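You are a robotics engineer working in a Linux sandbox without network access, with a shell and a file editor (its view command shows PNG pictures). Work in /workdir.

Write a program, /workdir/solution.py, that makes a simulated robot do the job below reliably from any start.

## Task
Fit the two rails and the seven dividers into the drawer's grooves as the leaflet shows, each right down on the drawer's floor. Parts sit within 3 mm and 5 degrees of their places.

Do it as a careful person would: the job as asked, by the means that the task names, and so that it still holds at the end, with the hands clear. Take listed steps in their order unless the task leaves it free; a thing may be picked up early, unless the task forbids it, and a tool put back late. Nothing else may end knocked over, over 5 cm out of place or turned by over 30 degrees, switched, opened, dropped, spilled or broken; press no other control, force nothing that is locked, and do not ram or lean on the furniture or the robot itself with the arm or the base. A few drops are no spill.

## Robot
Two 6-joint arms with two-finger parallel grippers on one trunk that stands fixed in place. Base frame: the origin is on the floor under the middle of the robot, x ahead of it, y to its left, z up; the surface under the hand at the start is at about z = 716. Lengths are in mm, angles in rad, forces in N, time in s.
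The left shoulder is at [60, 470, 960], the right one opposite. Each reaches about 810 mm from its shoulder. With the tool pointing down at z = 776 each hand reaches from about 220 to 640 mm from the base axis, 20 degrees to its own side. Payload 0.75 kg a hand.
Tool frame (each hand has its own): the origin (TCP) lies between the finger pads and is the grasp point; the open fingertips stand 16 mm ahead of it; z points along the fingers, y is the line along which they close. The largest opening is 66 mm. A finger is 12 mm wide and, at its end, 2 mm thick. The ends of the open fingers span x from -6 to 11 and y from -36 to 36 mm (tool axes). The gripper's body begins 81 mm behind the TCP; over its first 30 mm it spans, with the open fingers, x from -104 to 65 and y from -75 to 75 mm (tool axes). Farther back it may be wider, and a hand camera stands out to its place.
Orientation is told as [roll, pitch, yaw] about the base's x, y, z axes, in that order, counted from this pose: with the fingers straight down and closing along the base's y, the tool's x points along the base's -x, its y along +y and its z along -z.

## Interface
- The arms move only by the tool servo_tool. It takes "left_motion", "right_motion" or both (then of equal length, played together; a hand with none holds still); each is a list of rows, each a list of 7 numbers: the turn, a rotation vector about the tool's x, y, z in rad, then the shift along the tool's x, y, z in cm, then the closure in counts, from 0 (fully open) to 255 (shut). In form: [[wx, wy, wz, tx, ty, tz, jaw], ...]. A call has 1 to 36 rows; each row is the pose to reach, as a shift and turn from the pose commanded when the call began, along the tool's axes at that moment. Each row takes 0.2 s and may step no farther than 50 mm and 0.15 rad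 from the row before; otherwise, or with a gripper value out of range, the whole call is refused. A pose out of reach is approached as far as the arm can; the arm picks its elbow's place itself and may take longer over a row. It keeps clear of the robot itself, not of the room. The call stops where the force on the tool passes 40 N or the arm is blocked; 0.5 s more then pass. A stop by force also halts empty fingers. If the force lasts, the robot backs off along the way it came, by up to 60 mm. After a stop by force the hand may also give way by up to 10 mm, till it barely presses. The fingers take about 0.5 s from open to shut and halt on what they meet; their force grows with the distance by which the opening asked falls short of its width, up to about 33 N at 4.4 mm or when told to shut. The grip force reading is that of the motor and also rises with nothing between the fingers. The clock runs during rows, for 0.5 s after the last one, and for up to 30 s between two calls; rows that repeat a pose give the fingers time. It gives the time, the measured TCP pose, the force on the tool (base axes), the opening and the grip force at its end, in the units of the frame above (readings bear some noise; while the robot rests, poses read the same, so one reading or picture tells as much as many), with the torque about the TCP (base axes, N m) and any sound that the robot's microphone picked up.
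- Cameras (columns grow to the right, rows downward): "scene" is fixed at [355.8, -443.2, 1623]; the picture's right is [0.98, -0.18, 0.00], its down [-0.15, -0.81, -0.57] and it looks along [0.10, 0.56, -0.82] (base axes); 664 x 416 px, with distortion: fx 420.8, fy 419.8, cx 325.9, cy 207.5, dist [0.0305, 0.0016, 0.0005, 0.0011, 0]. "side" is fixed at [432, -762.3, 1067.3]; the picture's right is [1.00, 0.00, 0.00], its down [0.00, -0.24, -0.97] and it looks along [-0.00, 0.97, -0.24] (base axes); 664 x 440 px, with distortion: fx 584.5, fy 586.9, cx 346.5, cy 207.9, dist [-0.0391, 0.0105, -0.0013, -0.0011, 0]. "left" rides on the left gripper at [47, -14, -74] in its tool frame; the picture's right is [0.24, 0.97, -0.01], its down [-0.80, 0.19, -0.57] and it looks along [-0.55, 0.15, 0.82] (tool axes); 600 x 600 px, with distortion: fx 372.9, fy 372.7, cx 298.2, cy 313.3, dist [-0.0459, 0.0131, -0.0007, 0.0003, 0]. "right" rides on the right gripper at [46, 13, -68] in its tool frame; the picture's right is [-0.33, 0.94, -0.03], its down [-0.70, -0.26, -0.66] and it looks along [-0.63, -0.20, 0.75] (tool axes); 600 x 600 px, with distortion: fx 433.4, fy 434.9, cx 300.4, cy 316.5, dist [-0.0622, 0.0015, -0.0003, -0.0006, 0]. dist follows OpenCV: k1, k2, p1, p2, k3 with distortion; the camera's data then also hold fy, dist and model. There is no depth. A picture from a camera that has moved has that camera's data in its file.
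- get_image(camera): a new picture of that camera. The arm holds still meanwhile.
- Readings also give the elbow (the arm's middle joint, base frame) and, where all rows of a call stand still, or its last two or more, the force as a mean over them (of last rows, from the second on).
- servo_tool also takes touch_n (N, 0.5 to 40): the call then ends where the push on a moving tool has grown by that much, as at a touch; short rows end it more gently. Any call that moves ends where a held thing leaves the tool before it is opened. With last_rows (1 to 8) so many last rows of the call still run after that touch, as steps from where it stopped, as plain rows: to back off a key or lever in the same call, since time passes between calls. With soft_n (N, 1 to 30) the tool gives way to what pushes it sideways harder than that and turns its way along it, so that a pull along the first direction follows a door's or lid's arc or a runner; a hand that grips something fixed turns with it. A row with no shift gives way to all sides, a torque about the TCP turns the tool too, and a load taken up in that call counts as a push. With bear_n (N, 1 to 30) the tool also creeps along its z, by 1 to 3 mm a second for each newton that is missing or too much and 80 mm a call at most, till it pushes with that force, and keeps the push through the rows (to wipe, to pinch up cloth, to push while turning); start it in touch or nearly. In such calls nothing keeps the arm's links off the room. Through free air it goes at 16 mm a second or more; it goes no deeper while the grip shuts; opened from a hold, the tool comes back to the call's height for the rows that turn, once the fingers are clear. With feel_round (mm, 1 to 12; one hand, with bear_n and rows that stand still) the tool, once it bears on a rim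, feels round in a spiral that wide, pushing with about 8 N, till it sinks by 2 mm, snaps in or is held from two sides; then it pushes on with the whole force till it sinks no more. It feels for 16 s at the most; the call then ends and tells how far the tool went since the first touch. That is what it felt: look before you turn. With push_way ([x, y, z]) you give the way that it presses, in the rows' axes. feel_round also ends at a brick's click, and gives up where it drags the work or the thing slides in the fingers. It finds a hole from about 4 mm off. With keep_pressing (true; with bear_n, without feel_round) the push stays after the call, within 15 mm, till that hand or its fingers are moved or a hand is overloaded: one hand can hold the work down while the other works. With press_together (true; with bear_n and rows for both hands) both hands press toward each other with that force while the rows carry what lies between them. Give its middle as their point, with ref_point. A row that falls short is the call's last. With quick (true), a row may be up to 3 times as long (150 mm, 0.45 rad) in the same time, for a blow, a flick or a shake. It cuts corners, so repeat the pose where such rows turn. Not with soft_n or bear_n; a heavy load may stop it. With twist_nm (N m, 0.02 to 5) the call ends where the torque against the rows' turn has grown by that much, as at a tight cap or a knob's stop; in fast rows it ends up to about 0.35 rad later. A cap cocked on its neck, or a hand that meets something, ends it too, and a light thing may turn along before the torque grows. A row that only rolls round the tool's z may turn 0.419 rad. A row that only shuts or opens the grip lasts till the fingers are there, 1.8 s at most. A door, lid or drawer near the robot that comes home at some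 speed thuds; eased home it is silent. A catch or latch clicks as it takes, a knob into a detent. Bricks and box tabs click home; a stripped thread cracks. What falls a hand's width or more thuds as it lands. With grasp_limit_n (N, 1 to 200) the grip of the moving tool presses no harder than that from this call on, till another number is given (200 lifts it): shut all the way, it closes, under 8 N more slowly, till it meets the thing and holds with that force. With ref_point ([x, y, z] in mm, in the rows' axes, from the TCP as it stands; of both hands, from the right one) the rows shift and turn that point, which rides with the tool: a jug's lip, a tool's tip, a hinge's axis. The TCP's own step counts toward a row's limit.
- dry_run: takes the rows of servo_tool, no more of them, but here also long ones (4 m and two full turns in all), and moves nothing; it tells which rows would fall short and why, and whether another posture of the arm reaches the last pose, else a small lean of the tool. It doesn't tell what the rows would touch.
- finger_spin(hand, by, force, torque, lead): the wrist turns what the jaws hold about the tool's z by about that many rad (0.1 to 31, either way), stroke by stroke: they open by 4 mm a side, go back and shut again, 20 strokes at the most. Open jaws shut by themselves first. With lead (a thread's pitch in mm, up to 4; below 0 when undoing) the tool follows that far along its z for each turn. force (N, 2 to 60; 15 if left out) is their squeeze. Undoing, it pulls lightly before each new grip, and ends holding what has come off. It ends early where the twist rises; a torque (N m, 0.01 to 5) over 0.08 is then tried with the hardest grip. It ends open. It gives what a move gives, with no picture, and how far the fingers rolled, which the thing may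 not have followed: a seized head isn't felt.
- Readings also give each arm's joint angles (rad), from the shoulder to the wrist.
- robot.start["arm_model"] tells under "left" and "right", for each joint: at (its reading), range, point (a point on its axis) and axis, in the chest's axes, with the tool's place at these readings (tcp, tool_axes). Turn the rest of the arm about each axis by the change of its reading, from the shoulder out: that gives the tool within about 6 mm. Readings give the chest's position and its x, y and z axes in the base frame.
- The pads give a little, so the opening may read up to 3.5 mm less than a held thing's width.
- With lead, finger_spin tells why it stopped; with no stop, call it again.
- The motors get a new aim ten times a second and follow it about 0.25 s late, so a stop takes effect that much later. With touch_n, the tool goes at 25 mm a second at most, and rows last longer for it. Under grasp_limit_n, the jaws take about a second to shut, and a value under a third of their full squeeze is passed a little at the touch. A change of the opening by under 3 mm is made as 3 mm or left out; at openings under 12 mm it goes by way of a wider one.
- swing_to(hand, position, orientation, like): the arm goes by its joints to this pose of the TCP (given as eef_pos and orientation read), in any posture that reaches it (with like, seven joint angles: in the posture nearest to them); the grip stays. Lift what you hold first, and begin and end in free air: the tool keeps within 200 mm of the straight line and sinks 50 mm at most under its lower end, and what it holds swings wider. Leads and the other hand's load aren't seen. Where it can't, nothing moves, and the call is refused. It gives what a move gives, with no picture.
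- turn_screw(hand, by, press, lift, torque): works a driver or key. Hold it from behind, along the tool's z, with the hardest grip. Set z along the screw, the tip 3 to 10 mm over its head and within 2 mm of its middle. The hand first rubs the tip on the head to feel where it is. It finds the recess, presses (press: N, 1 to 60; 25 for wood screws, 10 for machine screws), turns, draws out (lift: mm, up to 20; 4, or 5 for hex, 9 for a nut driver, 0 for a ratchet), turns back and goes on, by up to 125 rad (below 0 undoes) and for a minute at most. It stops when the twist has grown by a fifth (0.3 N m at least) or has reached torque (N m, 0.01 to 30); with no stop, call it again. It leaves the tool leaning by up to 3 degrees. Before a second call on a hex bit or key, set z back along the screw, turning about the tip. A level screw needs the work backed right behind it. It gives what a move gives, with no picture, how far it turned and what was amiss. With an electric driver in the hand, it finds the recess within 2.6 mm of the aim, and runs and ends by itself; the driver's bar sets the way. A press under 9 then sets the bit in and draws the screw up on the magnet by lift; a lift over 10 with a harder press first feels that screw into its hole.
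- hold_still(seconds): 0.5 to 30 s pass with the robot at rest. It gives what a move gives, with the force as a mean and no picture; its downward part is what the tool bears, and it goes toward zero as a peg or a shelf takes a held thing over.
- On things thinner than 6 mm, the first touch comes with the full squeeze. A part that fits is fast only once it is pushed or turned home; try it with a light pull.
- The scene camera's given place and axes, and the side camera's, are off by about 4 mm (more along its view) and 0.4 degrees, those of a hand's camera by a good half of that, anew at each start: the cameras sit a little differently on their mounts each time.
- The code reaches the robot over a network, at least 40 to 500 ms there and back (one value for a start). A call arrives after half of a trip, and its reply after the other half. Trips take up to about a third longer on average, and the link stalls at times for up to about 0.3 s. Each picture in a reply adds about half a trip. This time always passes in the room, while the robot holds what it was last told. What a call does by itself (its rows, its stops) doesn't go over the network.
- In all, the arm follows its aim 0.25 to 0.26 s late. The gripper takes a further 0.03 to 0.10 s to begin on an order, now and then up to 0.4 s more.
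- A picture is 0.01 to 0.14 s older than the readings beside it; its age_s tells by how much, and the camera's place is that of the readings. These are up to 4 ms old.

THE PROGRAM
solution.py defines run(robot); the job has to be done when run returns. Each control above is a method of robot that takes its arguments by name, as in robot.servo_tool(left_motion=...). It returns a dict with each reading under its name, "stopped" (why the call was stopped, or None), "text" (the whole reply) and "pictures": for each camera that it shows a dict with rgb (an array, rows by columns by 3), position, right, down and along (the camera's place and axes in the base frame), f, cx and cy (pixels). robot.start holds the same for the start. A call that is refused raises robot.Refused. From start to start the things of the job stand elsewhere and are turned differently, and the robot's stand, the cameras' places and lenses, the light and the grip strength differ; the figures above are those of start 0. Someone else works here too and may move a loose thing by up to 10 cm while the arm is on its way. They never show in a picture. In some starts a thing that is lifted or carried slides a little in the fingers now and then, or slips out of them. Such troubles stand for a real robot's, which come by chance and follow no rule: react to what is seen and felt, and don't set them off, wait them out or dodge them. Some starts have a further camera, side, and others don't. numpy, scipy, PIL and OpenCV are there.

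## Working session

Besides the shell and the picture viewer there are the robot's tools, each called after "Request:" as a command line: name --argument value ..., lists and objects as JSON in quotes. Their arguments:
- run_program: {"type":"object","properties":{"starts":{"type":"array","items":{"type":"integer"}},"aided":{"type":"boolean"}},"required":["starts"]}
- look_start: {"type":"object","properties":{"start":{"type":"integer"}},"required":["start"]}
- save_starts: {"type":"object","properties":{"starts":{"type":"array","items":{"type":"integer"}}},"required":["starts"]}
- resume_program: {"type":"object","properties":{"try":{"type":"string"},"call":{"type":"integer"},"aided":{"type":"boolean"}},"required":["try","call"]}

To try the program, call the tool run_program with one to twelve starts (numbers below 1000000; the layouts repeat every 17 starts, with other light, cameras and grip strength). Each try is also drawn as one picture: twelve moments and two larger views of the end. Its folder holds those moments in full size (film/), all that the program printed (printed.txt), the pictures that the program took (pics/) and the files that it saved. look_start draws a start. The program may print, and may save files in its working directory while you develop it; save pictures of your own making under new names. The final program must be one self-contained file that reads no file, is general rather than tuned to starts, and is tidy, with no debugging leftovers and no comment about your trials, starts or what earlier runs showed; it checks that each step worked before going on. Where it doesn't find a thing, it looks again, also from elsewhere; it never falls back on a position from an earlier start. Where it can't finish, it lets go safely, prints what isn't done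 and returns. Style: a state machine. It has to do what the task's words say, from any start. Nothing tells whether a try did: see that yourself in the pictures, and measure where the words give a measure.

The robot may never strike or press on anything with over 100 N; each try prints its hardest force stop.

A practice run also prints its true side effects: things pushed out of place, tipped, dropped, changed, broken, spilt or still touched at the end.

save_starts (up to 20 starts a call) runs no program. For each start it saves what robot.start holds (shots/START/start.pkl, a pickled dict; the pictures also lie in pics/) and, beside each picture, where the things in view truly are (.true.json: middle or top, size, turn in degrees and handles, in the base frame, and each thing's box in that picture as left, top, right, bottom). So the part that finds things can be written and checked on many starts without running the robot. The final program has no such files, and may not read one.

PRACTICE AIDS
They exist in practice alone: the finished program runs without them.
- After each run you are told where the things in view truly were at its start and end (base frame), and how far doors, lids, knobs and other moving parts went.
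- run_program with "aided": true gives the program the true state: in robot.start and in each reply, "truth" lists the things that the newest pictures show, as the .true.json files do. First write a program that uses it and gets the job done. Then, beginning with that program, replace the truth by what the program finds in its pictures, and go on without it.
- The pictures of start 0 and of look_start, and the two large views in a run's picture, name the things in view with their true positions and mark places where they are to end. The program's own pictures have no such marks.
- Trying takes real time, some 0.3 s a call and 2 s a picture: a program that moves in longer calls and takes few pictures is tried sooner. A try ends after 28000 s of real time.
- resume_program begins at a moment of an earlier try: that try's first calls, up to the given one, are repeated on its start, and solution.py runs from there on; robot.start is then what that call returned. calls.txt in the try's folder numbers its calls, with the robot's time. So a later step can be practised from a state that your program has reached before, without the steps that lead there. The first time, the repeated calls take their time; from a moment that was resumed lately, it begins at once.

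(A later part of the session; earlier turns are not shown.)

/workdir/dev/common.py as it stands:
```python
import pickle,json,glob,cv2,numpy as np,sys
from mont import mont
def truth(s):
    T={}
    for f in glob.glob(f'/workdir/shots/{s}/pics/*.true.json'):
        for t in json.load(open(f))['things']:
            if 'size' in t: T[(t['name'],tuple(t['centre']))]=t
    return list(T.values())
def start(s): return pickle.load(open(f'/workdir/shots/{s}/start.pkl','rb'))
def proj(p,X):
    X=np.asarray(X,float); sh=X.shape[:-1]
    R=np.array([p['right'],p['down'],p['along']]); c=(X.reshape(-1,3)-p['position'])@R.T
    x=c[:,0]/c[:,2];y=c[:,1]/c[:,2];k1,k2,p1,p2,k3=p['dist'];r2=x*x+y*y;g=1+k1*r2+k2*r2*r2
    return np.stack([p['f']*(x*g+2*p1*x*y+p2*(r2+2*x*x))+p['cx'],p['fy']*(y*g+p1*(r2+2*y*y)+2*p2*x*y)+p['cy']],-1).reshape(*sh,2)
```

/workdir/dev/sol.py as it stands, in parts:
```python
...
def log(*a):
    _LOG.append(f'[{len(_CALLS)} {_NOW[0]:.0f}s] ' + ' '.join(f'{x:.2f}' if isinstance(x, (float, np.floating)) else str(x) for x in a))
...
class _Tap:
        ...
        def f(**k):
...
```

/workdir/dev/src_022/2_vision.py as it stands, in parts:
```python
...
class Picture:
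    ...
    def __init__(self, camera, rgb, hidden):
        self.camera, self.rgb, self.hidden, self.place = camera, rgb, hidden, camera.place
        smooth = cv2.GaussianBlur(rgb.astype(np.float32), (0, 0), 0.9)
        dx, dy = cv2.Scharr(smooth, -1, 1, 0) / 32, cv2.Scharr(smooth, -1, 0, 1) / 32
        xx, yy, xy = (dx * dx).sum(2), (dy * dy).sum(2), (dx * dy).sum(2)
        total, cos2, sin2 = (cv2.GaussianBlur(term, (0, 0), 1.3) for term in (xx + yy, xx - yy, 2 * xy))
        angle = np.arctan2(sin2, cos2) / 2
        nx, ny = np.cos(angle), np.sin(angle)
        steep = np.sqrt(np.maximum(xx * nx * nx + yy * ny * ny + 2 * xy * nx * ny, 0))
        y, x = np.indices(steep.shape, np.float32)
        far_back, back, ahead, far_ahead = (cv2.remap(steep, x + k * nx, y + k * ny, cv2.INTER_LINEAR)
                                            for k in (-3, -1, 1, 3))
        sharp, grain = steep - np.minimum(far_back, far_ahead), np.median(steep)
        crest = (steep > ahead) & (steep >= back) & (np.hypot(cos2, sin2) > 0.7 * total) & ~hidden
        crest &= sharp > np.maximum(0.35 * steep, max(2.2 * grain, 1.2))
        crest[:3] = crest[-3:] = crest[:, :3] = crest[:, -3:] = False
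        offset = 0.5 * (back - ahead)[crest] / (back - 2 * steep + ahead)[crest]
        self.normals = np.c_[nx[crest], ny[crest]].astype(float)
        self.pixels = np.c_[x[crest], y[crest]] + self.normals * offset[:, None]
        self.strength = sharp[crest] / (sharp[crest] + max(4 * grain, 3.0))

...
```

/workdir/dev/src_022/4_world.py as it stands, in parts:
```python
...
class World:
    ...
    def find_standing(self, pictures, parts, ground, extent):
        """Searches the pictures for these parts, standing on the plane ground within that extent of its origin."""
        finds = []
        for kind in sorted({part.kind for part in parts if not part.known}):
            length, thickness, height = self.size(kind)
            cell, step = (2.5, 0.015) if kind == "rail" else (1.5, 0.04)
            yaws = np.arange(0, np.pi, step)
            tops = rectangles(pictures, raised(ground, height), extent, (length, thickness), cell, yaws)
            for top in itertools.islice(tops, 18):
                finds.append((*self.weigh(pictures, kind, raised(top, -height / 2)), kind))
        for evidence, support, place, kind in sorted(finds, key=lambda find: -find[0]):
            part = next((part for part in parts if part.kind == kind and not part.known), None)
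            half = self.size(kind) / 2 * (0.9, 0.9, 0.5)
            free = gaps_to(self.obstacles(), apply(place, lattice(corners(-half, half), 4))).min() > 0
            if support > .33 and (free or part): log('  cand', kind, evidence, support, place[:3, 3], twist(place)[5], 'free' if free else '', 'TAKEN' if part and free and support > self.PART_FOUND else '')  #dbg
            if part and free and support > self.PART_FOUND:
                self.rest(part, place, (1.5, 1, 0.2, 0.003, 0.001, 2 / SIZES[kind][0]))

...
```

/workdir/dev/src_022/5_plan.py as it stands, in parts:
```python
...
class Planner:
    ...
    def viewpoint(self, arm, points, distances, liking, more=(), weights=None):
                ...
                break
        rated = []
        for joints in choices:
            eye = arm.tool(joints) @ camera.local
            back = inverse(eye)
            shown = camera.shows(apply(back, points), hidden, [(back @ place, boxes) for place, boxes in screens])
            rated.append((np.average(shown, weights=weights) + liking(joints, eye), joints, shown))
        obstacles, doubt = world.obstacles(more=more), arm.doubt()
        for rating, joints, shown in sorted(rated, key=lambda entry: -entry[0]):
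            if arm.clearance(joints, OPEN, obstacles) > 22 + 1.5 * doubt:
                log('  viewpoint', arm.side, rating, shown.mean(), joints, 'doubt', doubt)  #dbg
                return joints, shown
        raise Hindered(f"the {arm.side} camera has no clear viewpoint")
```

```bash
cd /workdir && ./py - <<'E'
import re
def rep(f,a,b):
    s=open(f).read(); assert s.count(a)==1,(f,a,s.count(a)); open(f,'w').write(s.replace(a,b))
rep('/workdir/src/2_vision.py',"        self.camera, self.rgb, self.hidden, self.place = camera, rgb, hidden, camera.place\n",
    "        self.camera, self.hidden, self.place = camera, hidden, camera.place\n        self.rgb = rgb  #dbg\n")
rep('/workdir/src/5_plan.py',"        for rating, joints, shown in sorted(rated","        for _, joints, shown in sorted(rated")
rep('/workdir/src/5_plan.py',"log('  viewpoint', arm.side, rating, shown.mean()","log('  viewpoint', arm.side, _, shown.mean()")
rep('/workdir/src/4_world.py',"        for evidence, support, place, kind in sorted(finds","        for _, support, place, kind in sorted(finds")
rep('/workdir/src/4_world.py',"log('  cand', kind, evidence, support","log('  cand', kind, _, support")
E
./build final && cp -r src dev/src_023 && cp solution.py dev/final_023.py && grep -c dbg solution.py; timeout 500 ./py dev/mock.py 14 3 2>&1 | tail -5; wc -l solution.py; tail -12 solution.py
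```

```text
1808 solution.py
0
14: All parts are fitted.
   779 s cpu 23 r2l2.50D r2r0.92 r1l1.89D r1r0.29 l2r1.72D l2l0.19 l5r0.02 s1r2.39D s1l0.88 s3r2.78s24 s5r0.10 m2r6.30D m2l4.77s36 m4r3.43s28
3: All parts are fitted.
   735 s cpu 24 r2l1.73D r2r0.21 r1l0.50 l2r1.29 l5r0.05 s1r1.70D s1l0.19 s3r0.53 s5r0.02 m2r3.29D m2l1.75s12 m4r0.28
1808 solution.py
    def finish(self):
        for arm in self.world.arms:
            self.park(arm)
        return self.report

    def report(self):
        missing = [str(slot) for slot in self.world.slots if not slot.checked]
        print("Not done: " + ", ".join(missing) if missing else "All parts are fitted.")


def run(robot):
    Job(robot).run()
```

Request:
run_program --starts '[348,350,351,352,353,354,355,356,357,359,362,366]' --aided false

```text
start 348: the program ran to its end; ended at 968 s after 472 calls; force stops 0; side effects: none; picture: runs/023_start348/film.png
truly, at the start (base frame, mm): grooved rail middle [347.0, 306.0, 759.0], turned -169.0 degrees; grooved rail middle [344.0, 381.0, 759.0], turned -150.0 degrees; long divider middle [363.0, -200.0, 759.0], turned 101.0 degrees; long divider middle [370.0, -229.0, 759.0], turned 88.0 degrees; short divider middle [509.0, -172.0, 759.0], turned 101.0 degrees; short divider middle [513.0, -245.0, 759.0], turned 102.0 degrees; short divider middle [538.0, -292.0, 759.0], turned 109.0 degrees; medium divider middle [384.0, -304.0, 759.0], turned 101.0 degrees; medium divider middle [398.0, -371.0, 759.0], turned 99.0 degrees; cutlery drawer middle [394.0, 69.0, 783.0], turned -79.0 degrees; drawer job board middle [398.0, 46.0, 734.0], turned -79.0 degrees; drawer leaflet middle [665.0, 99.0, 923.0], turned -79.0 degrees; drawer leaflet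 riser middle [666.0, 99.0, 755.0], turned -79.0 degrees
truly, at the end (base frame, mm): grooved rail middle [438.0, 55.0, 768.0], turned 101.0 degrees; grooved rail middle [374.0, 41.0, 768.0], turned 101.0 degrees; long divider middle [343.0, -62.0, 768.0], turned 101.0 degrees; long divider middle [315.0, 79.0, 768.0], turned -79.0 degrees; short divider middle [406.0, 48.0, 768.0], turned 102.0 degrees; short divider middle [425.0, -46.0, 768.0], turned 102.0 degrees; short divider middle [388.0, 142.0, 768.0], turned -78.0 degrees; medium divider middle [471.0, 110.0, 768.0], turned 101.0 degrees; medium divider middle [489.0, 16.0, 768.0], turned -79.0 degrees; work light switch middle [238.0, -685.0, 1067.0], turned to 25.0 degrees (shut -25.0, open 25.0); cutlery drawer middle [394.0, 69.0, 783.0], turned -79.0 degrees; drawer job board middle [398.0, 46.0, 734.0], turned -79.0 degrees; work light middle [249.0, -667.0, 889.0], turned -33.0 degrees
truly, parts that move: work light switch turns from -25 (shut) to 25 (open) degrees: 25 at the start, 25 to 25 on the way, 25 at the end
All parts are fitted.

start 350: the program ran to its end; ended at 1103 s after 540 calls; force stops 0; side effects: none; picture: runs/023_start350/film.png
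truly, at the start (base frame, mm): grooved rail middle [611.0, 228.0, 763.0], turned -1.0 degrees; grooved rail middle [620.0, 303.0, 763.0], turned 166.0 degrees; long divider middle [398.0, -254.0, 763.0], turned 76.0 degrees; long divider middle [386.0, -307.0, 763.0], turned 76.0 degrees; short divider middle [549.0, -290.0, 763.0], turned 76.0 degrees; short divider middle [546.0, -322.0, 763.0], turned 76.0 degrees; short divider middle [539.0, -376.0, 763.0], turned 62.0 degrees; medium divider middle [373.0, -361.0, 763.0], turned 76.0 degrees; medium divider middle [360.0, -414.0, 763.0], turned 76.0 degrees; cutlery drawer middle [543.0, -14.0, 788.0], turned -104.0 degrees; drawer job board middle [538.0, -36.0, 737.0], turned -104.0 degrees
truly, at the end (base frame, mm): grooved rail middle [514.0, -30.0, 773.0], turned -104.0 degrees; grooved rail middle [579.0, -48.0, 773.0], turned 76.0 degrees; long divider middle [474.0, 30.0, 773.0], turned -103.0 degrees; long divider middle [439.0, -115.0, 773.0], turned 76.0 degrees; short divider middle [547.0, -39.0, 773.0], turned 75.0 degrees; short divider middle [523.0, -136.0, 773.0], turned 75.0 degrees; short divider middle [570.0, 58.0, 773.0], turned -105.0 degrees; medium divider middle [634.0, -9.0, 773.0], turned -103.0 degrees; medium divider middle [610.0, -106.0, 773.0], turned 77.0 degrees
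truly, parts that move: work light switch turns from -25 (shut) to 25 (open) degrees: 25 at the start, 25 to 25 on the way, 25 at the end
All parts are fitted.

start 351: the program ran to its end; ended at 1242 s after 613 calls; force stops 0; side effects: none; picture: runs/023_start351/film.png
truly, at the start (base frame, mm): grooved rail middle [389.0, 438.0, 762.0], turned -168.0 degrees; grooved rail middle [373.0, 510.0, 762.0], turned -168.0 degrees; long divider middle [416.0, -84.0, 762.0], turned 102.0 degrees; long divider middle [428.0, -138.0, 762.0], turned 102.0 degrees; short divider middle [567.0, -52.0, 762.0], turned 102.0 degrees; short divider middle [574.0, -129.0, 762.0], turned 118.0 degrees; short divider middle [590.0, -158.0, 762.0], turned 102.0 degrees; medium divider middle [449.0, -167.0, 762.0], turned 113.0 degrees; medium divider middle [465.0, -223.0, 762.0], turned 89.0 degrees; cutlery drawer middle [442.0, 194.0, 787.0], turned -78.0 degrees; drawer job board middle [447.0, 171.0, 736.0], turned -78.0 degrees; drawer leaflet middle [713.0, 229.0, 925.0], turned -78.0 degrees; drawer leaflet riser middle [714.0, 229.0, 757.0], turned -78.0 degrees
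truly, at the end (base frame, mm): grooved rail middle [488.0, 180.0, 772.0], turned 102.0 degrees; grooved rail middle [422.0, 166.0, 772.0], turned 102.0 degrees; long divider middle [361.0, 203.0, 772.0], turned -77.0 degrees; long divider middle [392.0, 58.0, 772.0], turned 102.0 degrees; short divider middle [477.0, 76.0, 772.0], turned 103.0 degrees; short divider middle [456.0, 173.0, 772.0], turned -78.0 degrees; short divider middle [435.0, 270.0, 772.0], turned -78.0 degrees; medium divider middle [520.0, 238.0, 772.0], turned -78.0 degrees; medium divider middle [542.0, 141.0, 772.0], turned -78.0 degrees; work light switch middle [302.0, -563.0, 1069.0], turned to 25.0 degrees (shut -25.0, open 25.0); cutlery drawer middle [442.0, 194.0, 787.0], turned -78.0 degrees; work light battery middle [243.0, -665.0, 1037.0], turned -32.0 degrees; work light middle [313.0, -545.0, 891.0], turned -32.0 degrees; drawer job board middle [447.0, 171.0, 736.0], turned -78.0 degrees; drawer leaflet middle [713.0, 229.0, 925.0], turned -78.0 degrees
truly, parts that move: work light switch turns from -25 (shut) to 25 (open) degrees: 25 at the start, 25 to 25 on the way, 25 at the end
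All parts are fitted.

start 352: the program ran to its end; ended at 1081 s after 489 calls; force stops 0; side effects: none; picture: runs/023_start352/film.png
truly, at the start (base frame, mm): grooved rail middle [383.0, 396.0, 764.0], turned -169.0 degrees; grooved rail middle [370.0, 464.0, 764.0], turned -169.0 degrees; long divider middle [395.0, -90.0, 764.0], turned 101.0 degrees; long divider middle [405.0, -140.0, 764.0], turned 101.0 degrees; short divider middle [542.0, -80.0, 764.0], turned 94.0 degrees; short divider middle [552.0, -136.0, 764.0], turned 95.0 degrees; short divider middle [555.0, -163.0, 764.0], turned 101.0 degrees; medium divider middle [404.0, -169.0, 764.0], turned 112.0 degrees; medium divider middle [424.0, -240.0, 764.0], turned 101.0 degrees; cutlery drawer middle [426.0, 168.0, 787.0], turned -79.0 degrees; drawer job board middle [430.0, 147.0, 740.0], turned -79.0 degrees; drawer leaflet middle [691.0, 214.0, 930.0], turned -80.0 degrees; drawer leaflet riser middle [693.0, 215.0, 762.0], turned -80.0 degrees
truly, at the end (base frame, mm): grooved rail middle [469.0, 153.0, 774.0], turned 101.0 degrees; grooved rail middle [407.0, 142.0, 774.0], turned 101.0 degrees; long divider middle [350.0, 178.0, 774.0], turned -79.0 degrees; long divider middle [376.0, 42.0, 774.0], turned 101.0 degrees; short divider middle [421.0, 238.0, 774.0], turned -79.0 degrees; short divider middle [455.0, 57.0, 774.0], turned 101.0 degrees; short divider middle [438.0, 148.0, 774.0], turned -79.0 degrees; medium divider middle [500.0, 207.0, 774.0], turned -79.0 degrees; medium divider middle [518.0, 116.0, 774.0], turned -79.0 degrees; cutlery drawer middle [426.0, 168.0, 787.0], turned -79.0 degrees; work light middle [277.0, -566.0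, 896.0], turned -33.0 degrees; work light battery release button middle [148.0, -659.0, 1042.0], slid to -0.0 (shut 0.0, open 3.0); work light battery middle [203.0, -683.0, 1042.0], turned -33.0 degrees; drawer job board middle [430.0, 147.0, 740.0], turned -79.0 degrees; drawer leaflet middle [691.0, 214.0, 930.0], turned -80.0 degrees
truly, parts that move: work light switch turns from -25 (shut) to 25 (open) degrees: 25 at the start, 25 to 25 on the way, 25 at the end; work light battery release button slides from 0 (shut) to 3 (open) mm: -0 at the start, -0 to -0 on the way, -0 at the end
All parts are fitted.

start 353: the program ran to its end; ended at 1627 s after 726 calls; force stops 0; side effects: none; picture: runs/023_start353/film.png
truly, at the start (base frame, mm): grooved rail middle [350.0, 344.0, 764.0], turned 162.0 degrees; grooved rail middle [372.0, 410.0, 764.0], turned -20.0 degrees; long divider middle [254.0, -173.0, 764.0], turned 88.0 degrees; long divider middle [252.0, -226.0, 764.0], turned 88.0 degrees; short divider middle [398.0, -202.0, 764.0], turned 71.0 degrees; short divider middle [404.0, -232.0, 764.0], turned 88.0 degrees; short divider middle [397.0, -308.0, 764.0], turned 105.0 degrees; medium divider middle [249.0, -301.0, 764.0], turned 88.0 degrees; medium divider middle [248.0, -334.0, 764.0], turned 88.0 degrees; cutlery drawer middle [347.0, 87.0, 788.0], turned -92.0 degrees; drawer job board middle [346.0, 64.0, 738.0], turned -92.0 degrees; drawer leaflet middle [617.0, 54.0, 927.0], turned -92.0 degrees; drawer leaflet riser middle [619.0, 54.0, 760.0], turned -92.0 degrees
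truly, at the end (base frame, mm): grooved rail middle [321.0, 64.0, 774.0], turned 88.0 degrees; grooved rail middle [388.0, 63.0, 774.0], turned -92.0 degrees; long divider middle [271.0, 115.0, 774.0], turned -92.0 degrees; long divider middle [266.0, -31.0, 774.0], turned 88.0 degrees; short divider middle [354.0, 63.0, 774.0], turned 88.0 degrees; short divider middle [351.0, -34.0, 774.0], turned 88.0 degrees; short divider middle [358.0, 161.0, 774.0], turned -92.0 degrees; medium divider middle [432.0, 110.0, 774.0], turned -92.0 degrees; medium divider middle [248.0, -334.0, 764.0], turned 88.0 degrees; cutlery drawer middle [347.0, 87.0, 788.0], turned -92.0 degrees; work light switch middle [24.0, -612.0, 1072.0], turned to 25.0 degrees (shut -25.0, open 25.0); drawer job board middle [346.0, 64.0, 738.0], turned -92.0 degrees
truly, parts that move: work light switch turns from -25 (shut) to 25 (open) degrees: 25 at the start, 25 to 25 on the way, 25 at the end
Not done: medium divider in groove 4

start 354: the program ran to its end; ended at 1265 s after 602 calls; force stops 0; side effects: none; picture: runs/023_start354/film.png
truly, at the start (base frame, mm): grooved rail middle [633.0, 227.0, 756.0], turned 167.0 degrees; grooved rail middle [650.0, 299.0, 756.0], turned 167.0 degrees; long divider middle [413.0, -268.0, 756.0], turned 82.0 degrees; long divider middle [419.0, -306.0, 756.0], turned 77.0 degrees; short divider middle [581.0, -289.0, 756.0], turned 77.0 degrees; short divider middle [567.0, -319.0, 756.0], turned 77.0 degrees; short divider middle [577.0, -375.0, 756.0], turned 87.0 degrees; medium divider middle [412.0, -342.0, 756.0], turned 71.0 degrees; medium divider middle [379.0, -390.0, 756.0], turned 81.0 degrees; cutlery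 drawer middle [575.0, -15.0, 780.0], turned -103.0 degrees; drawer job board middle [570.0, -37.0, 730.0], turned -103.0 degrees
truly, at the end (base frame, mm): grooved rail middle [545.0, -32.0, 765.0], turned 77.0 degrees; grooved rail middle [610.0, -47.0, 765.0], turned 77.0 degrees; long divider middle [505.0, 28.0, 765.0], turned -103.0 degrees; long divider middle [471.0, -116.0, 765.0], turned -103.0 degrees; short divider middle [555.0, -136.0, 765.0], turned 77.0 degrees; short divider middle [577.0, -40.0, 765.0], turned 77.0 degrees; short divider middle [600.0, 56.0, 765.0], turned -103.0 degrees; medium divider middle [664.0, -10.0, 765.0], turned -103.0 degrees; medium divider middle [641.0, -105.0, 765.0], turned 77.0 degrees; work light switch middle [121.0, -636.0, 1063.0], turned to 25.0 degrees (shut -25.0, open 25.0); work light middle [139.0, -625.0, 885.0], turned -57.0 degrees
truly, parts that move: work light switch turns from -25 (shut) to 25 (open) degrees: 25 at the start, 25 to 25 on the way, 25 at the end; work light battery release button slides from 0 (shut) to 3 (open) mm: -0 at the start, -0 to -0 on the way, -0 at the end
All parts are fitted.

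start 355: the program ran to its end; ended at 921 s after 450 calls; force stops 0; side effects: none; picture: runs/023_start355/film.png
truly, at the start (base frame, mm): grooved rail middle [405.0, 279.0, 766.0], turned 173.0 degrees; grooved rail middle [415.0, 353.0, 766.0], turned 173.0 degrees; long divider middle [259.0, -223.0, 766.0], turned 83.0 degrees; long divider middle [239.0, -305.0, 766.0], turned 80.0 degrees; short divider middle [412.0, -242.0, 766.0], turned 83.0 degrees; short divider middle [405.0, -297.0, 766.0], turned 83.0 degrees; short divider middle [389.0, -373.0, 766.0], turned 77.0 degrees; medium divider middle [245.0, -332.0, 766.0], turned 83.0 degrees; medium divider middle [239.0, -386.0, 766.0], turned 83.0 degrees; cutlery drawer middle [375.0, 31.0, 791.0], turned -97.0 degrees; drawer job board middle [372.0, 8.0, 740.0], turned -97.0 degrees; drawer leaflet middle [642.0, -25.0, 929.0], turned -97.0 degrees; drawer leaflet riser middle [643.0, -25.0, 761.0], turned -97.0 degrees
truly, at the end (base frame, mm): grooved rail middle [414.0, 3.0, 776.0], turned -97.0 degrees; grooved rail middle [347.0, 10.0, 776.0], turned 83.0 degrees; long divider middle [301.0, 67.0, 776.0], turned -97.0 degrees; long divider middle [283.0, -82.0, 776.0], turned 83.0 degrees; short divider middle [393.0, 105.0, 776.0], turned -97.0 degrees; short divider middle [381.0, 7.0, 776.0], turned -97.0 degrees; short divider middle [369.0, -92.0, 776.0], turned 84.0 degrees; medium divider middle [464.0, 47.0, 776.0], turned -97.0 degrees; medium divider middle [452.0, -52.0, 776.0], turned -97.0 degrees; cutlery drawer middle [375.0, 31.0, 791.0], turned -97.0 degrees; drawer job board middle [372.0, 8.0, 740.0], turned -97.0 degrees
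All parts are fitted.

start 356: the program ran to its end; ended at 901 s after 469 calls; force stops 0; side effects: none; picture: runs/023_start356/film.png
truly, at the start (base frame, mm): grooved rail middle [519.0, 179.0, 768.0], turned 159.0 degrees; grooved rail middle [516.0, 261.0, 768.0], turned 172.0 degrees; long divider middle [337.0, -287.0, 768.0], turned 83.0 degrees; long divider middle [339.0, -337.0, 768.0], turned 85.0 degrees; short divider middle [484.0, -307.0, 768.0], turned 80.0 degrees; short divider middle [493.0, -380.0, 768.0], turned 82.0 degrees; short divider middle [494.0, -418.0, 768.0], turned 78.0 degrees; medium divider middle [335.0, -411.0, 768.0], turned 82.0 degrees; medium divider middle [312.0, -484.0, 768.0], turned 91.0 degrees; cutlery drawer middle [470.0, -56.0, 792.0], turned -98.0 degrees; drawer job board middle [467.0, -79.0, 742.0], turned -98.0 degrees
truly, at the end (base frame, mm): grooved rail middle [442.0, -76.0, 778.0], turned 82.0 degrees; grooved rail middle [508.0, -85.0, 778.0], turned 82.0 degrees; long divider middle [398.0, -20.0, 778.0], turned -98.0 degrees; long divider middle [377.0, -165.0, 778.0], turned 82.0 degrees; short divider middle [489.0, 16.0, 778.0], turned 82.0 degrees; short divider middle [461.0, -178.0, 778.0], turned 82.0 degrees; short divider middle [475.0, -81.0, 778.0], turned 82.0 degrees; medium divider middle [544.0, -140.0, 778.0], turned -98.0 degrees; medium divider middle [558.0, -43.0, 778.0], turned -98.0 degrees; drawer job board middle [467.0, -79.0, 742.0], turned -98.0 degrees; cutlery drawer middle [470.0, -56.0, 792.0], turned -98.0 degrees
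truly, parts that move: work light switch turns from -25 (shut) to 25 (open) degrees: 25 at the start, 25 to 25 on the way, 25 at the end
All parts are fitted.

start 357: the program ran to its end; ended at 1063 s after 528 calls; force stops 0; side effects: none; picture: runs/023_start357/film.png
truly, at the start (base frame, mm): grooved rail middle [419.0, 415.0, 754.0], turned -167.0 degrees; grooved rail middle [403.0, 485.0, 754.0], turned -167.0 degrees; long divider middle [452.0, -91.0, 754.0], turned 103.0 degrees; long divider middle [453.0, -127.0, 754.0], turned 113.0 degrees; short divider middle [598.0, -57.0, 754.0], turned 103.0 degrees; short divider middle [610.0, -109.0, 754.0], turned 103.0 degrees; short divider middle [627.0, -183.0, 754.0], turned 110.0 degrees; medium divider middle [476.0, -194.0, 754.0], turned 103.0 degrees; medium divider middle [479.0, -224.0, 754.0], turned 112.0 degrees; cutlery drawer middle [474.0, 179.0, 778.0], turned -77.0 degrees; drawer job board middle [479.0, 157.0, 729.0], turned -77.0 degrees; drawer leaflet middle [743.0, 218.0, 918.0], turned -77.0 degrees; work light switch middle [344.0, -579.0, 1062.0], turned to 25.0 degrees (shut -25.0, open 25.0); drawer leaflet riser middle [745.0, 219.0, 751.0], turned -77.0 degrees
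truly, at the end (base frame, mm): grooved rail middle [519.0, 167.0, 764.0], turned -77.0 degrees; grooved rail middle [455.0, 151.0, 764.0], turned 103.0 degrees; long divider middle [427.0, 46.0, 764.0], turned 103.0 degrees; long divider middle [394.0, 187.0, 764.0], turned -77.0 degrees; short divider middle [509.0, 65.0, 764.0], turned 104.0 degrees; short divider middle [487.0, 159.0, 764.0], turned -76.0 degrees; short divider middle [465.0, 253.0, 764.0], turned -76.0 degrees; medium divider middle [571.0, 129.0, 764.0], turned -77.0 degrees; medium divider middle [549.0, 223.0, 764.0], turned -77.0 degrees; work light switch middle [344.0, -579.0, 1062.0], turned to 25.0 degrees (shut -25.0, open 25.0); cutlery drawer middle [473.0, 179.0, 778.0], turned -77.0 degrees; work light middle [355.0, -561.0, 884.0], turned -31.0 degrees; drawer job board middle [479.0, 157.0, 729.0], turned -77.0 degrees
truly, parts that move: work light switch turns from -25 (shut) to 25 (open) degrees: 25 at the start, 25 to 25 on the way, 25 at the end
All parts are fitted.

start 359: the program ran to its end; ended at 1128 s after 485 calls; force stops 0; side effects: none; picture: runs/023_start359/film.png
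truly, at the start (base frame, mm): grooved rail middle [425.0, 308.0, 764.0], turned 178.0 degrees; grooved rail middle [411.0, 388.0, 764.0], turned 158.0 degrees; long divider middle [328.0, -171.0, 764.0], turned 88.0 degrees; long divider middle [326.0, -222.0, 764.0], turned 88.0 degrees; short divider middle [472.0, -176.0, 764.0], turned -92.0 degrees; short divider middle [470.0, -227.0, 764.0], turned 88.0 degrees; short divider middle [477.0, -293.0, 764.0], turned 88.0 degrees; medium divider middle [324.0, -273.0, 764.0], turned 88.0 degrees; medium divider middle [307.0, -307.0, 764.0], turned 99.0 degrees; cutlery drawer middle [416.0, 75.0, 788.0], turned -92.0 degrees; drawer job board middle [415.0, 53.0, 740.0], turned -92.0 degrees; drawer leaflet middle [687.0, 43.0, 930.0], turned -92.0 degrees; drawer leaflet riser middle [688.0, 43.0, 762.0], turned -92.0 degrees
truly, at the end (base frame, mm): grooved rail middle [455.0, 51.0, 774.0], turned -92.0 degrees; grooved rail middle [392.0, 53.0, 774.0], turned 88.0 degrees; long divider middle [345.0, 102.0, 774.0], turned -93.0 degrees; long divider middle [339.0, -37.0, 774.0], turned 88.0 degrees; short divider middle [427.0, 145.0, 774.0], turned 88.0 degrees; short divider middle [424.0, 52.0, 774.0], turned 88.0 degrees; short divider middle [420.0, -40.0, 774.0], turned 87.0 degrees; medium divider middle [494.0, 3.0, 774.0], turned -92.0 degrees; medium divider middle [498.0, 95.0, 774.0], turned -92.0 degrees; work light switch middle [92.0, -621.0, 1074.0], turned to 25.0 degrees (shut -25.0, open 25.0); cutlery drawer middle [416.0, 74.0, 788.0], turned -92.0 degrees; drawer job board middle [416.0, 53.0, 740.0], turned -92.0 degrees; work light middle [107.0, -607.0, 896.0], turned -46.0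 degrees
truly, parts that move: work light switch turns from -25 (shut) to 25 (open) degrees: 25 at the start, 25 to 25 on the way, 25 at the end
the rail part slipped out of the left hand
All parts are fitted.

start 362: the program ran to its end; ended at 915 s after 463 calls; force stops 0; side effects: none; picture: runs/023_start362/film.png
truly, at the start (base frame, mm): grooved rail middle [499.0, 299.0, 759.0], turned -19.0 degrees; grooved rail middle [517.0, 362.0, 759.0], turned 176.0 degrees; long divider middle [398.0, -246.0, 759.0], turned 76.0 degrees; long divider middle [388.0, -278.0, 759.0], turned 86.0 degrees; short divider middle [545.0, -234.0, 759.0], turned 86.0 degrees; short divider middle [542.0, -289.0, 759.0], turned 86.0 degrees; short divider middle [534.0, -363.0, 759.0], turned 74.0 degrees; medium divider middle [384.0, -333.0, 759.0], turned 86.0 degrees; medium divider middle [366.0, -405.0, 759.0], turned 85.0 degrees; cutlery drawer middle [494.0, 37.0, 784.0], turned -94.0 degrees; drawer job board middle [493.0, 14.0, 733.0], turned -94.0 degrees; drawer leaflet middle [764.0, -5.0, 922.0], turned -94.0 degrees; work light switch middle [148.0, -650.0, 1066.0], turned to 25.0 degrees (shut -25.0, open 25.0)
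truly, at the end (base frame, mm): grooved rail middle [467.0, 16.0, 769.0], turned 86.0 degrees; grooved rail middle [535.0, 11.0, 769.0], turned -94.0 degrees; long divider middle [418.0, 69.0, 769.0], turned 86.0 degrees; long divider middle [408.0, -80.0, 769.0], turned 86.0 degrees; short divider middle [501.0, 14.0, 769.0], turned 86.0 degrees; short divider middle [508.0, 113.0, 769.0], turned -94.0 degrees; short divider middle [494.0, -86.0, 769.0], turned 85.0 degrees; medium divider middle [581.0, 58.0, 769.0], turned -94.0 degrees; medium divider middle [575.0, -41.0, 769.0], turned 86.0 degrees; work light switch middle [148.0, -650.0, 1066.0], turned to 25.0 degrees (shut -25.0, open 25.0); cutlery drawer middle [494.0, 38.0, 784.0], turned -94.0 degrees; work light middle [164.0, -636.0, 888.0], turned -48.0 degrees
truly, parts that move: work light switch turns from -25 (shut) to 25 (open) degrees: 25 at the start, 25 to 25 on the way, 25 at the end
All parts are fitted.

start 366: the program ran to its end; ended at 945 s after 485 calls; force stops 0; side effects: none; picture: runs/023_start366/film.png
truly, at the start (base frame, mm): grooved rail middle [351.0, 292.0, 754.0], turned -176.0 degrees; grooved rail middle [341.0, 369.0, 754.0], turned 169.0 degrees; long divider middle [305.0, -195.0, 754.0], turned 94.0 degrees; long divider middle [308.0, -246.0, 754.0], turned 94.0 degrees; short divider middle [448.0, -186.0, 754.0], turned 94.0 degrees; short divider middle [452.0, -236.0, 754.0], turned 94.0 degrees; short divider middle [447.0, -266.0, 754.0], turned 111.0 degrees; medium divider middle [311.0, -297.0, 754.0], turned 94.0 degrees; medium divider middle [315.0, -348.0, 754.0], turned 94.0 degrees; cutlery drawer middle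 [367.0, 59.0, 777.0], turned -86.0 degrees; drawer job board middle [368.0, 37.0, 730.0], turned -86.0 degrees; drawer leaflet middle [640.0, 81.0, 920.0], turned -86.0 degrees; work light switch middle [117.0, -668.0, 1064.0], turned to 25.0 degrees (shut -25.0, open 25.0)
truly, at the end (base frame, mm): grooved rail middle [407.0, 39.0, 763.0], turned 94.0 degrees; grooved rail middle [345.0, 34.0, 763.0], turned 94.0 degrees; long divider middle [292.0, 78.0, 763.0], turned -86.0 degrees; long divider middle [302.0, -61.0, 763.0], turned 94.0 degrees; short divider middle [370.0, 129.0, 763.0], turned -86.0 degrees; short divider middle [383.0, -56.0, 763.0], turned 94.0 degrees; short divider middle [376.0, 37.0, 763.0], turned 94.0 degrees; medium divider middle [445.0, 88.0, 763.0], turned 94.0 degrees; medium divider middle [452.0, -4.0, 763.0], turned -86.0 degrees; cutlery drawer middle [366.0, 58.0, 777.0], turned -86.0 degrees; work light switch middle [117.0, -668.0, 1064.0], turned to 25.0 degrees (shut -25.0, open 25.0); drawer job board middle [368.0, 37.0, 730.0], turned -86.0 degrees; drawer leaflet middle [640.0, 81.0, 920.0], turned -86.0 degrees
truly, parts that move: work light switch turns from -25 (shut) to 25 (open) degrees: 25 at the start, 25 to 25 on the way, 25 at the end
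All parts are fitted.
```

View /workdir/runs/023_start353/film.png

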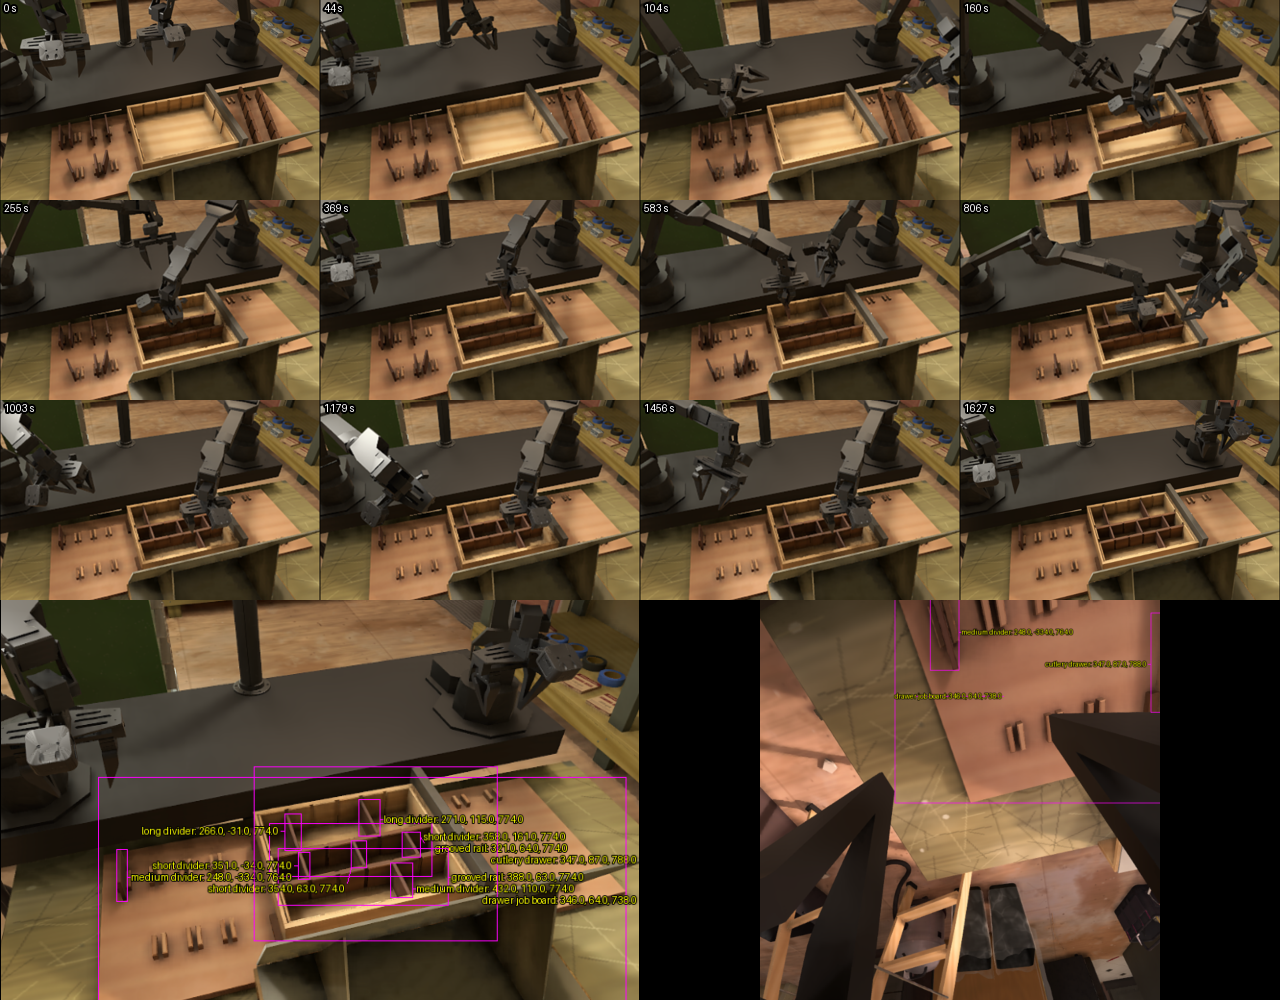

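```bash
cd /workdir && ls runs/023_start353 && ls runs/023_start353/pics | wc -l && cat runs/023_start353/printed.txt && sed -n 470,730p runs/023_start353/calls.txt | cut -c1-110 | awk 'NR%1==0' | head -150; cat dev/hook.py
```

```text
calls.txt
film
film.png
pics
printed.txt
solution.py
596
Not done: medium divider in groove 4
470 1007.9 s servo_tool
471 1008.0 s get_image
472 1013.8 s servo_tool
473 1014.0 s get_image
474 1017.9 s servo_tool
475 1018.1 s get_image
476 1024.2 s servo_tool
477 1024.3 s get_image
478 1028.9 s servo_tool
479 1029.1 s get_image
480 1031.2 s servo_tool
481 1033.5 s servo_tool
482 1033.7 s get_image
483 1036.7 s servo_tool
484 1038.5 s servo_tool
485 1041.7 s servo_tool
486 1041.9 s get_image
487 1048.6 s servo_tool
488 1048.8 s get_image
489 1055.8 s servo_tool
490 1055.9 s get_image
491 1060.8 s servo_tool
492 1061.0 s get_image
493 1065.9 s servo_tool
494 1066.1 s get_image
495 1070.9 s servo_tool
496 1071.1 s get_image
497 1073.2 s servo_tool
498 1075.5 s servo_tool
499 1075.7 s get_image
500 1078.4 s servo_tool
501 1080.1 s servo_tool
502 1086.5 s servo_tool
503 1086.7 s get_image
504 1094.2 s servo_tool
505 1094.4 s get_image
506 1099.4 s servo_tool
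507 1099.6 s get_image
508 1105.5 s servo_tool
509 1105.7 s get_image
510 1111.1 s servo_tool
511 1111.3 s get_image
512 1115.8 s servo_tool
513 1116.0 s get_image
514 1118.1 s servo_tool
515 1120.4 s servo_tool
516 1120.6 s get_image
517 1123.5 s servo_tool
518 1125.2 s servo_tool
519 1129.2 s servo_tool
520 1129.4 s get_image
521 1134.1 s servo_tool
522 1134.3 s get_image
523 1138.8 s servo_tool
524 1139.0 s get_image
525 1145.7 s servo_tool
526 1148.4 s servo_tool
527 1148.5 s get_image
528 1155.3 s servo_tool
529 1158.2 s servo_tool
530 1158.3 s get_image
531 1163.3 s servo_tool
532 1163.5 s get_image
533 1165.6 s servo_tool
534 1167.9 s servo_tool
535 1169.8 s servo_tool
536 1170.0 s get_image
537 1172.8 s servo_tool
538 1174.5 s servo_tool
539 1178.7 s servo_tool
540 1178.9 s get_image
541 1183.3 s servo_tool
542 1183.5 s get_image
543 1186.8 s servo_tool
544 1187.0 s get_image
545 1190.3 s servo_tool
546 1190.5 s get_image
547 1195.0 s servo_tool
548 1195.2 s get_image
549 1200.1 s servo_tool
550 1200.2 s get_image
551 1202.2 s servo_tool
552 1204.5 s servo_tool
553 1204.6 s get_image
554 1207.6 s servo_tool
555 1209.3 s servo_tool
556 1212.8 s servo_tool
557 1213.0 s get_image
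558 1216.9 s servo_tool
559 1217.0 s get_image
560 1220.8 s servo_tool
561 1220.9 s get_image
562 1226.1 s servo_tool
563 1226.3 s get_image
564 1231.4 s servo_tool
565 1231.6 s get_image
566 1238.7 s servo_tool
567 1238.9 s get_image
568 1241.1 s servo_tool
569 1243.3 s servo_tool
570 1243.5 s get_image
571 1246.5 s servo_tool
572 1248.0 s servo_tool
573 1251.6 s servo_tool
574 1251.8 s get_image
575 1256.5 s servo_tool
576 1256.7 s get_image
577 1262.3 s servo_tool
578 1262.5 s get_image
579 1267.6 s servo_tool
580 1267.8 s get_image
581 1274.7 s servo_tool
582 1277.2 s servo_tool
583 1277.4 s get_image
584 1286.7 s servo_tool
585 1286.8 s get_image
586 1291.6 s servo_tool
587 1291.8 s get_image
588 1295.3 s servo_tool
589 1295.5 s get_image
590 1301.3 s servo_tool
591 1301.4 s get_image
592 1307.0 s servo_tool
593 1307.2 s get_image
594 1312.4 s servo_tool
595 1312.6 s get_image
596 1314.8 s servo_tool
597 1317.1 s servo_tool
598 1318.8 s servo_tool
599 1319.0 s get_image
600 1321.9 s servo_tool
601 1323.5 s servo_tool
602 1327.4 s servo_tool
603 1327.6 s get_image
604 1332.0 s servo_tool
605 1332.2 s get_image
606 1335.4 s servo_tool
607 1335.6 s get_image
608 1340.5 s servo_tool
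609 1340.7 s get_image
610 1347.7 s servo_tool
611 1350.0 s servo_tool
612 1350.1 s get_image
613 1357.9 s servo_tool
614 1358.1 s get_image
615 1360.3 s servo_tool
616 1362.6 s servo_tool
617 1364.4 s servo_tool
618 1364.5 s get_image
619 1367.3 s servo_tool


# ---- development recorder
import pickle as _pk, time as _tm, traceback as _tb
_REC = []; _CALLS = []; _LOG = []; _NOW = [0.0]
np.set_printoptions(precision=2, suppress=True, linewidth=200)
def log(*a):
    _LOG.append(f'[{len(_CALLS)} {_NOW[0]:.0f}s] ' + ' '.join(f'{x:.2f}' if isinstance(x, (float, np.floating)) else str(x) for x in a))
def rec(tag, **k): _REC.append((tag, len(_CALLS), k))
def spy(*a, **k): pass
class _Tap:
    def __init__(s, r): s._r = r; s.start = r.start; s.Refused = r.Refused
    def __getattr__(s, n):
        def f(**k):
            try: o = getattr(s._r, n)(**k)
            except s._r.Refused as e:
                _CALLS.append((n, k, str(e))); log('REFUSED', n, e); raise
            c = dict(o); c['pictures'] = {m: dict(p, rgb=None) for m, p in (o.get('pictures') or {}).items()}
            _CALLS.append((n, k, c)); _NOW[0] = o.get('time', _NOW[0])
            odd = [l for l in o.get('text', '').split('\n') if l and not l.startswith(('stops so far', 'time', 'left_', 'right_', 'chest', 'left joints', 'right joints'))]
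            if n != 'get_image' and (odd or o.get('stopped')): log('TEXT', n, o.get('stopped'), odd)
            return o
        return f
_run = run
def run(robot):
    t = _tm.time()
    try: _run(_Tap(robot))
    except BaseException: log(_tb.format_exc()); print(_tb.format_exc()[-400:])
    log('real', _tm.time() - t, 'cpu', _tm.process_time())
    open('log.txt', 'w').write('\n'.join(_LOG) + '\n'); _pk.dump(_REC, open('rec.pkl', 'wb'))
    for c in _CALLS:
        if isinstance(c[2], dict):
            for p in c[2]['pictures'].values(): p['rgb'] = None
    _pk.dump((robot.start, _CALLS), open('calls.pkl', 'wb'))
```

```bash
cd /workdir && ls runs/023_start353/pics | sed -n '380,420p' | tr '\n' ' '; echo; grep -c get_image runs/023_start353/calls.txt; for c in 479 482 496 499 513 516 536 553; do echo -n "$c -> "; awk -v c=$c '$1<=c && /get_image/{n++} END{print n}' runs/023_start353/calls.txt; done; cat dev/ov.py; cat dev/wm.py | head -40; ls dev
```

```text
503_right.png 504_left.json 504_left.png 509_right.json 509_right.png 510_left.json 510_left.png 512_right.json 512_right.png 515_right.json 515_right.png 520_right.json 520_right.png 522_right.json 522_right.png 524_right.json 524_right.png 526_right.json 526_right.png 528_right.json 528_right.png 530_right.json 530_right.png 533_right.json 533_right.png 537_right.json 537_right.png 539_right.json 539_right.png 541_right.json 541_right.png 544_right.json 544_right.png 546_right.json 546_right.png 548_right.json 548_right.png 551_right.json 551_right.png 555_right.json 555_right.png 
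294
479 -> 197
482 -> 198
496 -> 204
499 -> 205
513 -> 211
516 -> 212
536 -> 219
553 -> 226
from common import *
import sol
from sol import *
class Fake:
    def __init__(s,st): s.start=st
def rundir(r): return glob.glob(f'/workdir/runs/{r.split("_")[0].zfill(3)}_start{r.split("_")[1]}')[0]
class Run:
    def __init__(s,r):
        s.d=rundir(r); s.st,s.C=pickle.load(open(s.d+'/calls.pkl','rb')); s.R=pickle.load(open(s.d+'/rec.pkl','rb')); s.w=World(Fake(s.st))
        s.cams={c.name:c for c in [s.w.scene_camera]+[a.camera for a in s.w.arms]}; s.sees=[(n,k) for t,n,k in s.R if t=='see']
        num=lambda f:int(f.split('/')[-1].split('_')[0]); s.files=dict(zip([i+1 for i,c in enumerate(s.C) if c[0]=='get_image'],sorted([f for f in glob.glob(s.d+'/pics/*.png') if num(f)],key=num)))
    def rgb(s,n): return cv2.imread(s.files[n])[:,:,::-1]
    def pic(s,n,k):
        cam=s.cams[k['cam']]; cam.parent=None; cam.local=k['eye']; cl=[]
        for a,(q,o,_) in zip(s.w.arms,k['arms']):
            f,l=a.clouds(q,o); cl+=f if a.side==cam.name else f+l
        return Picture(cam,s.rgb(n),cam.covered_by(cl))
    def shape(s,kind): return s.w.drawer.shape if kind=='drawer' else SHAPES[kind]
    def screens(s,k): return [(v,s.shape(kd).solids) for kd,v in k['others']]
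def crop(p,shape,view,screens,label='',size=500,lines=True,box=None):
    o=p.outline(shape,view,screens,1.); uv=p.trace(o,view)[0]
    c=(uv.min(0)+uv.max(0))/2; r=max(np.ptp(uv,axis=0).max()/2+15,40)
    if box: c=p.camera.project(apply(view,box[:3])); r=box[3]
    z=size/(2*r); M=np.array([[z,0,size/2-z*c[0]],[0,z,size/2-z*c[1]]])
    im=cv2.warpAffine((255*(p.rgb[:,:,::-1]/255)**.7).astype(np.uint8),M,(size,size),flags=cv2.INTER_CUBIC)
    if lines:
        for pts,col in((p.pixels,(255,0,0)),(uv,(0,255,0))):
            e=np.rint(pts*z+M[:,2]).astype(int); e=e[((e>=0)&(e<size)).all(1)]; im[e[:,1],e[:,0]]=col
    cv2.putText(im,label,(4,18),0,.55,(0,0,255),2); return im
if __name__=='__main__':
    ims=[]
    for a in sys.argv[1:]:
        if '_' in a: r=Run(a); continue
        n,*rest=a.split(':'); n=int(n); ks=[k for m,k in r.sees if m==n and rest and k['kind'].startswith(rest[0])]
        if not ks: im=cv2.resize((255*(r.rgb(n)[:,:,::-1]/255)**.7).astype(np.uint8),(500,500),interpolation=cv2.INTER_AREA); cv2.putText(im,a,(4,18),0,.55,(0,0,255),2); ims.append(im); continue
        k=ks[-1]; ims.append(crop(r.pic(n,k),r.shape(k['kind']),k['view'],r.screens(k),f'{a} {k["cam"]} {k["sup"]:.2f}',box=eval(rest[1]) if rest[1:] else None,lines=not rest[2:]))
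    mont(ims,3 if len(ims)!=4 else 2,'view/a.png',1 if len(ims)<=6 else .8)
import re,glob,sys,numpy as np
from collections import Counter
N=Counter(); M=[]
for f in sorted(glob.glob('runs/0[12]*_start*/log.txt')):
    run=int(f.split('/')[1][:3])
    if run not in(12,14,19,21,22,23): continue
    L=open(f).read().split('\n'); state=''; buf=[]
    for l in L:
        m=re.match(r'\[(\d+) \S+ (.*)',l)
        if not m: continue
        n,t=int(m[1]),m[2]
        if t.startswith('STATE'): state=t.split()[1]; kind=t.split()[2]
        s=re.match(r'\s+see (\w+) (\w+) n (\d+) sup \S+ merit (\S+)',t)
        if s: buf.append((n,s[1],s[2],int(s[3]),float(s[4])))
        if t.startswith(' feet'):
            w=[b for b in buf if b[0]==n-1 and b[2]==kind]; h=[b for b in buf if b[0]==n and b[2]==kind]
            c=lambda x:'N' if not x else 'T' if x[-1][4]>=.24 else 'F'
            N[state,c(w)+c(h)]+=1
            if w: M.append(w[-1][4])
            if c(w)=='F' or c(h)=='F': print(f.split('/')[1],n,state,kind,w[-1][3:] if w else None,h[-1][3:] if h else None)
            buf=[]
print(sorted(N.items())); print(np.percentile(M,[1,2,5,10,50]))
D.pkl
D2.pkl
D3.pkl
S3.pkl
ba.py
cal.pkl
cal1.py
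cal2.py
cal3.py
cal4.py
cl.py
cl2.py
closeup.py
common.py
cu.py
dr.py
droptest.py
ed.py
ed1.py
en.py
far.py
faults.py
faults2.py
faults3.py
final_023.py
fing.py
fit1.py
fit2.py
fit3.py
geo.py
gl.py
hook.py
kin0.py
kit0.py
kp.py
ld.py
leaf.py
lo.py
mer.py
mock.py
mont.py
mv.py
ov.py
pk.py
pv.py
reach.py
repeat.py
replay.py
roll.py
sl.py
sm.py
sol.py
src_011
src_012
src_014
src_019
src_021
src_022
src_023
t1.py
t2.py
t3.py
t4.py
tl.py
tr.py
tru.py
vb.py
vb2.py
vis0.py
wm.py
```

```bash
cd /workdir && ./py - <<'E'
import glob,cv2,numpy as np
d='runs/023_start353'
num=lambda f:int(f.split('/')[-1].split('_')[0])
files=sorted([f for f in glob.glob(d+'/pics/*.png') if num(f)],key=num)
calls=[int(l.split()[0]) for l in open(d+'/calls.txt') if 'get_image' in l]
F=dict(zip(calls,files)); print(len(files),len(calls))
ims=[]
for c in (479,482,499,516,536,553):
    im=cv2.imread(F[c]); im=(255*(im/255)**.7).astype(np.uint8); im=cv2.resize(im,(500,500),interpolation=cv2.INTER_AREA); cv2.putText(im,str(c),(4,18),0,.6,(0,0,255),2); ims.append(im)
cv2.imwrite('view/a.png',np.vstack([np.hstack(ims[:3]),np.hstack(ims[3:])]))
E
```

```text
294 294
```

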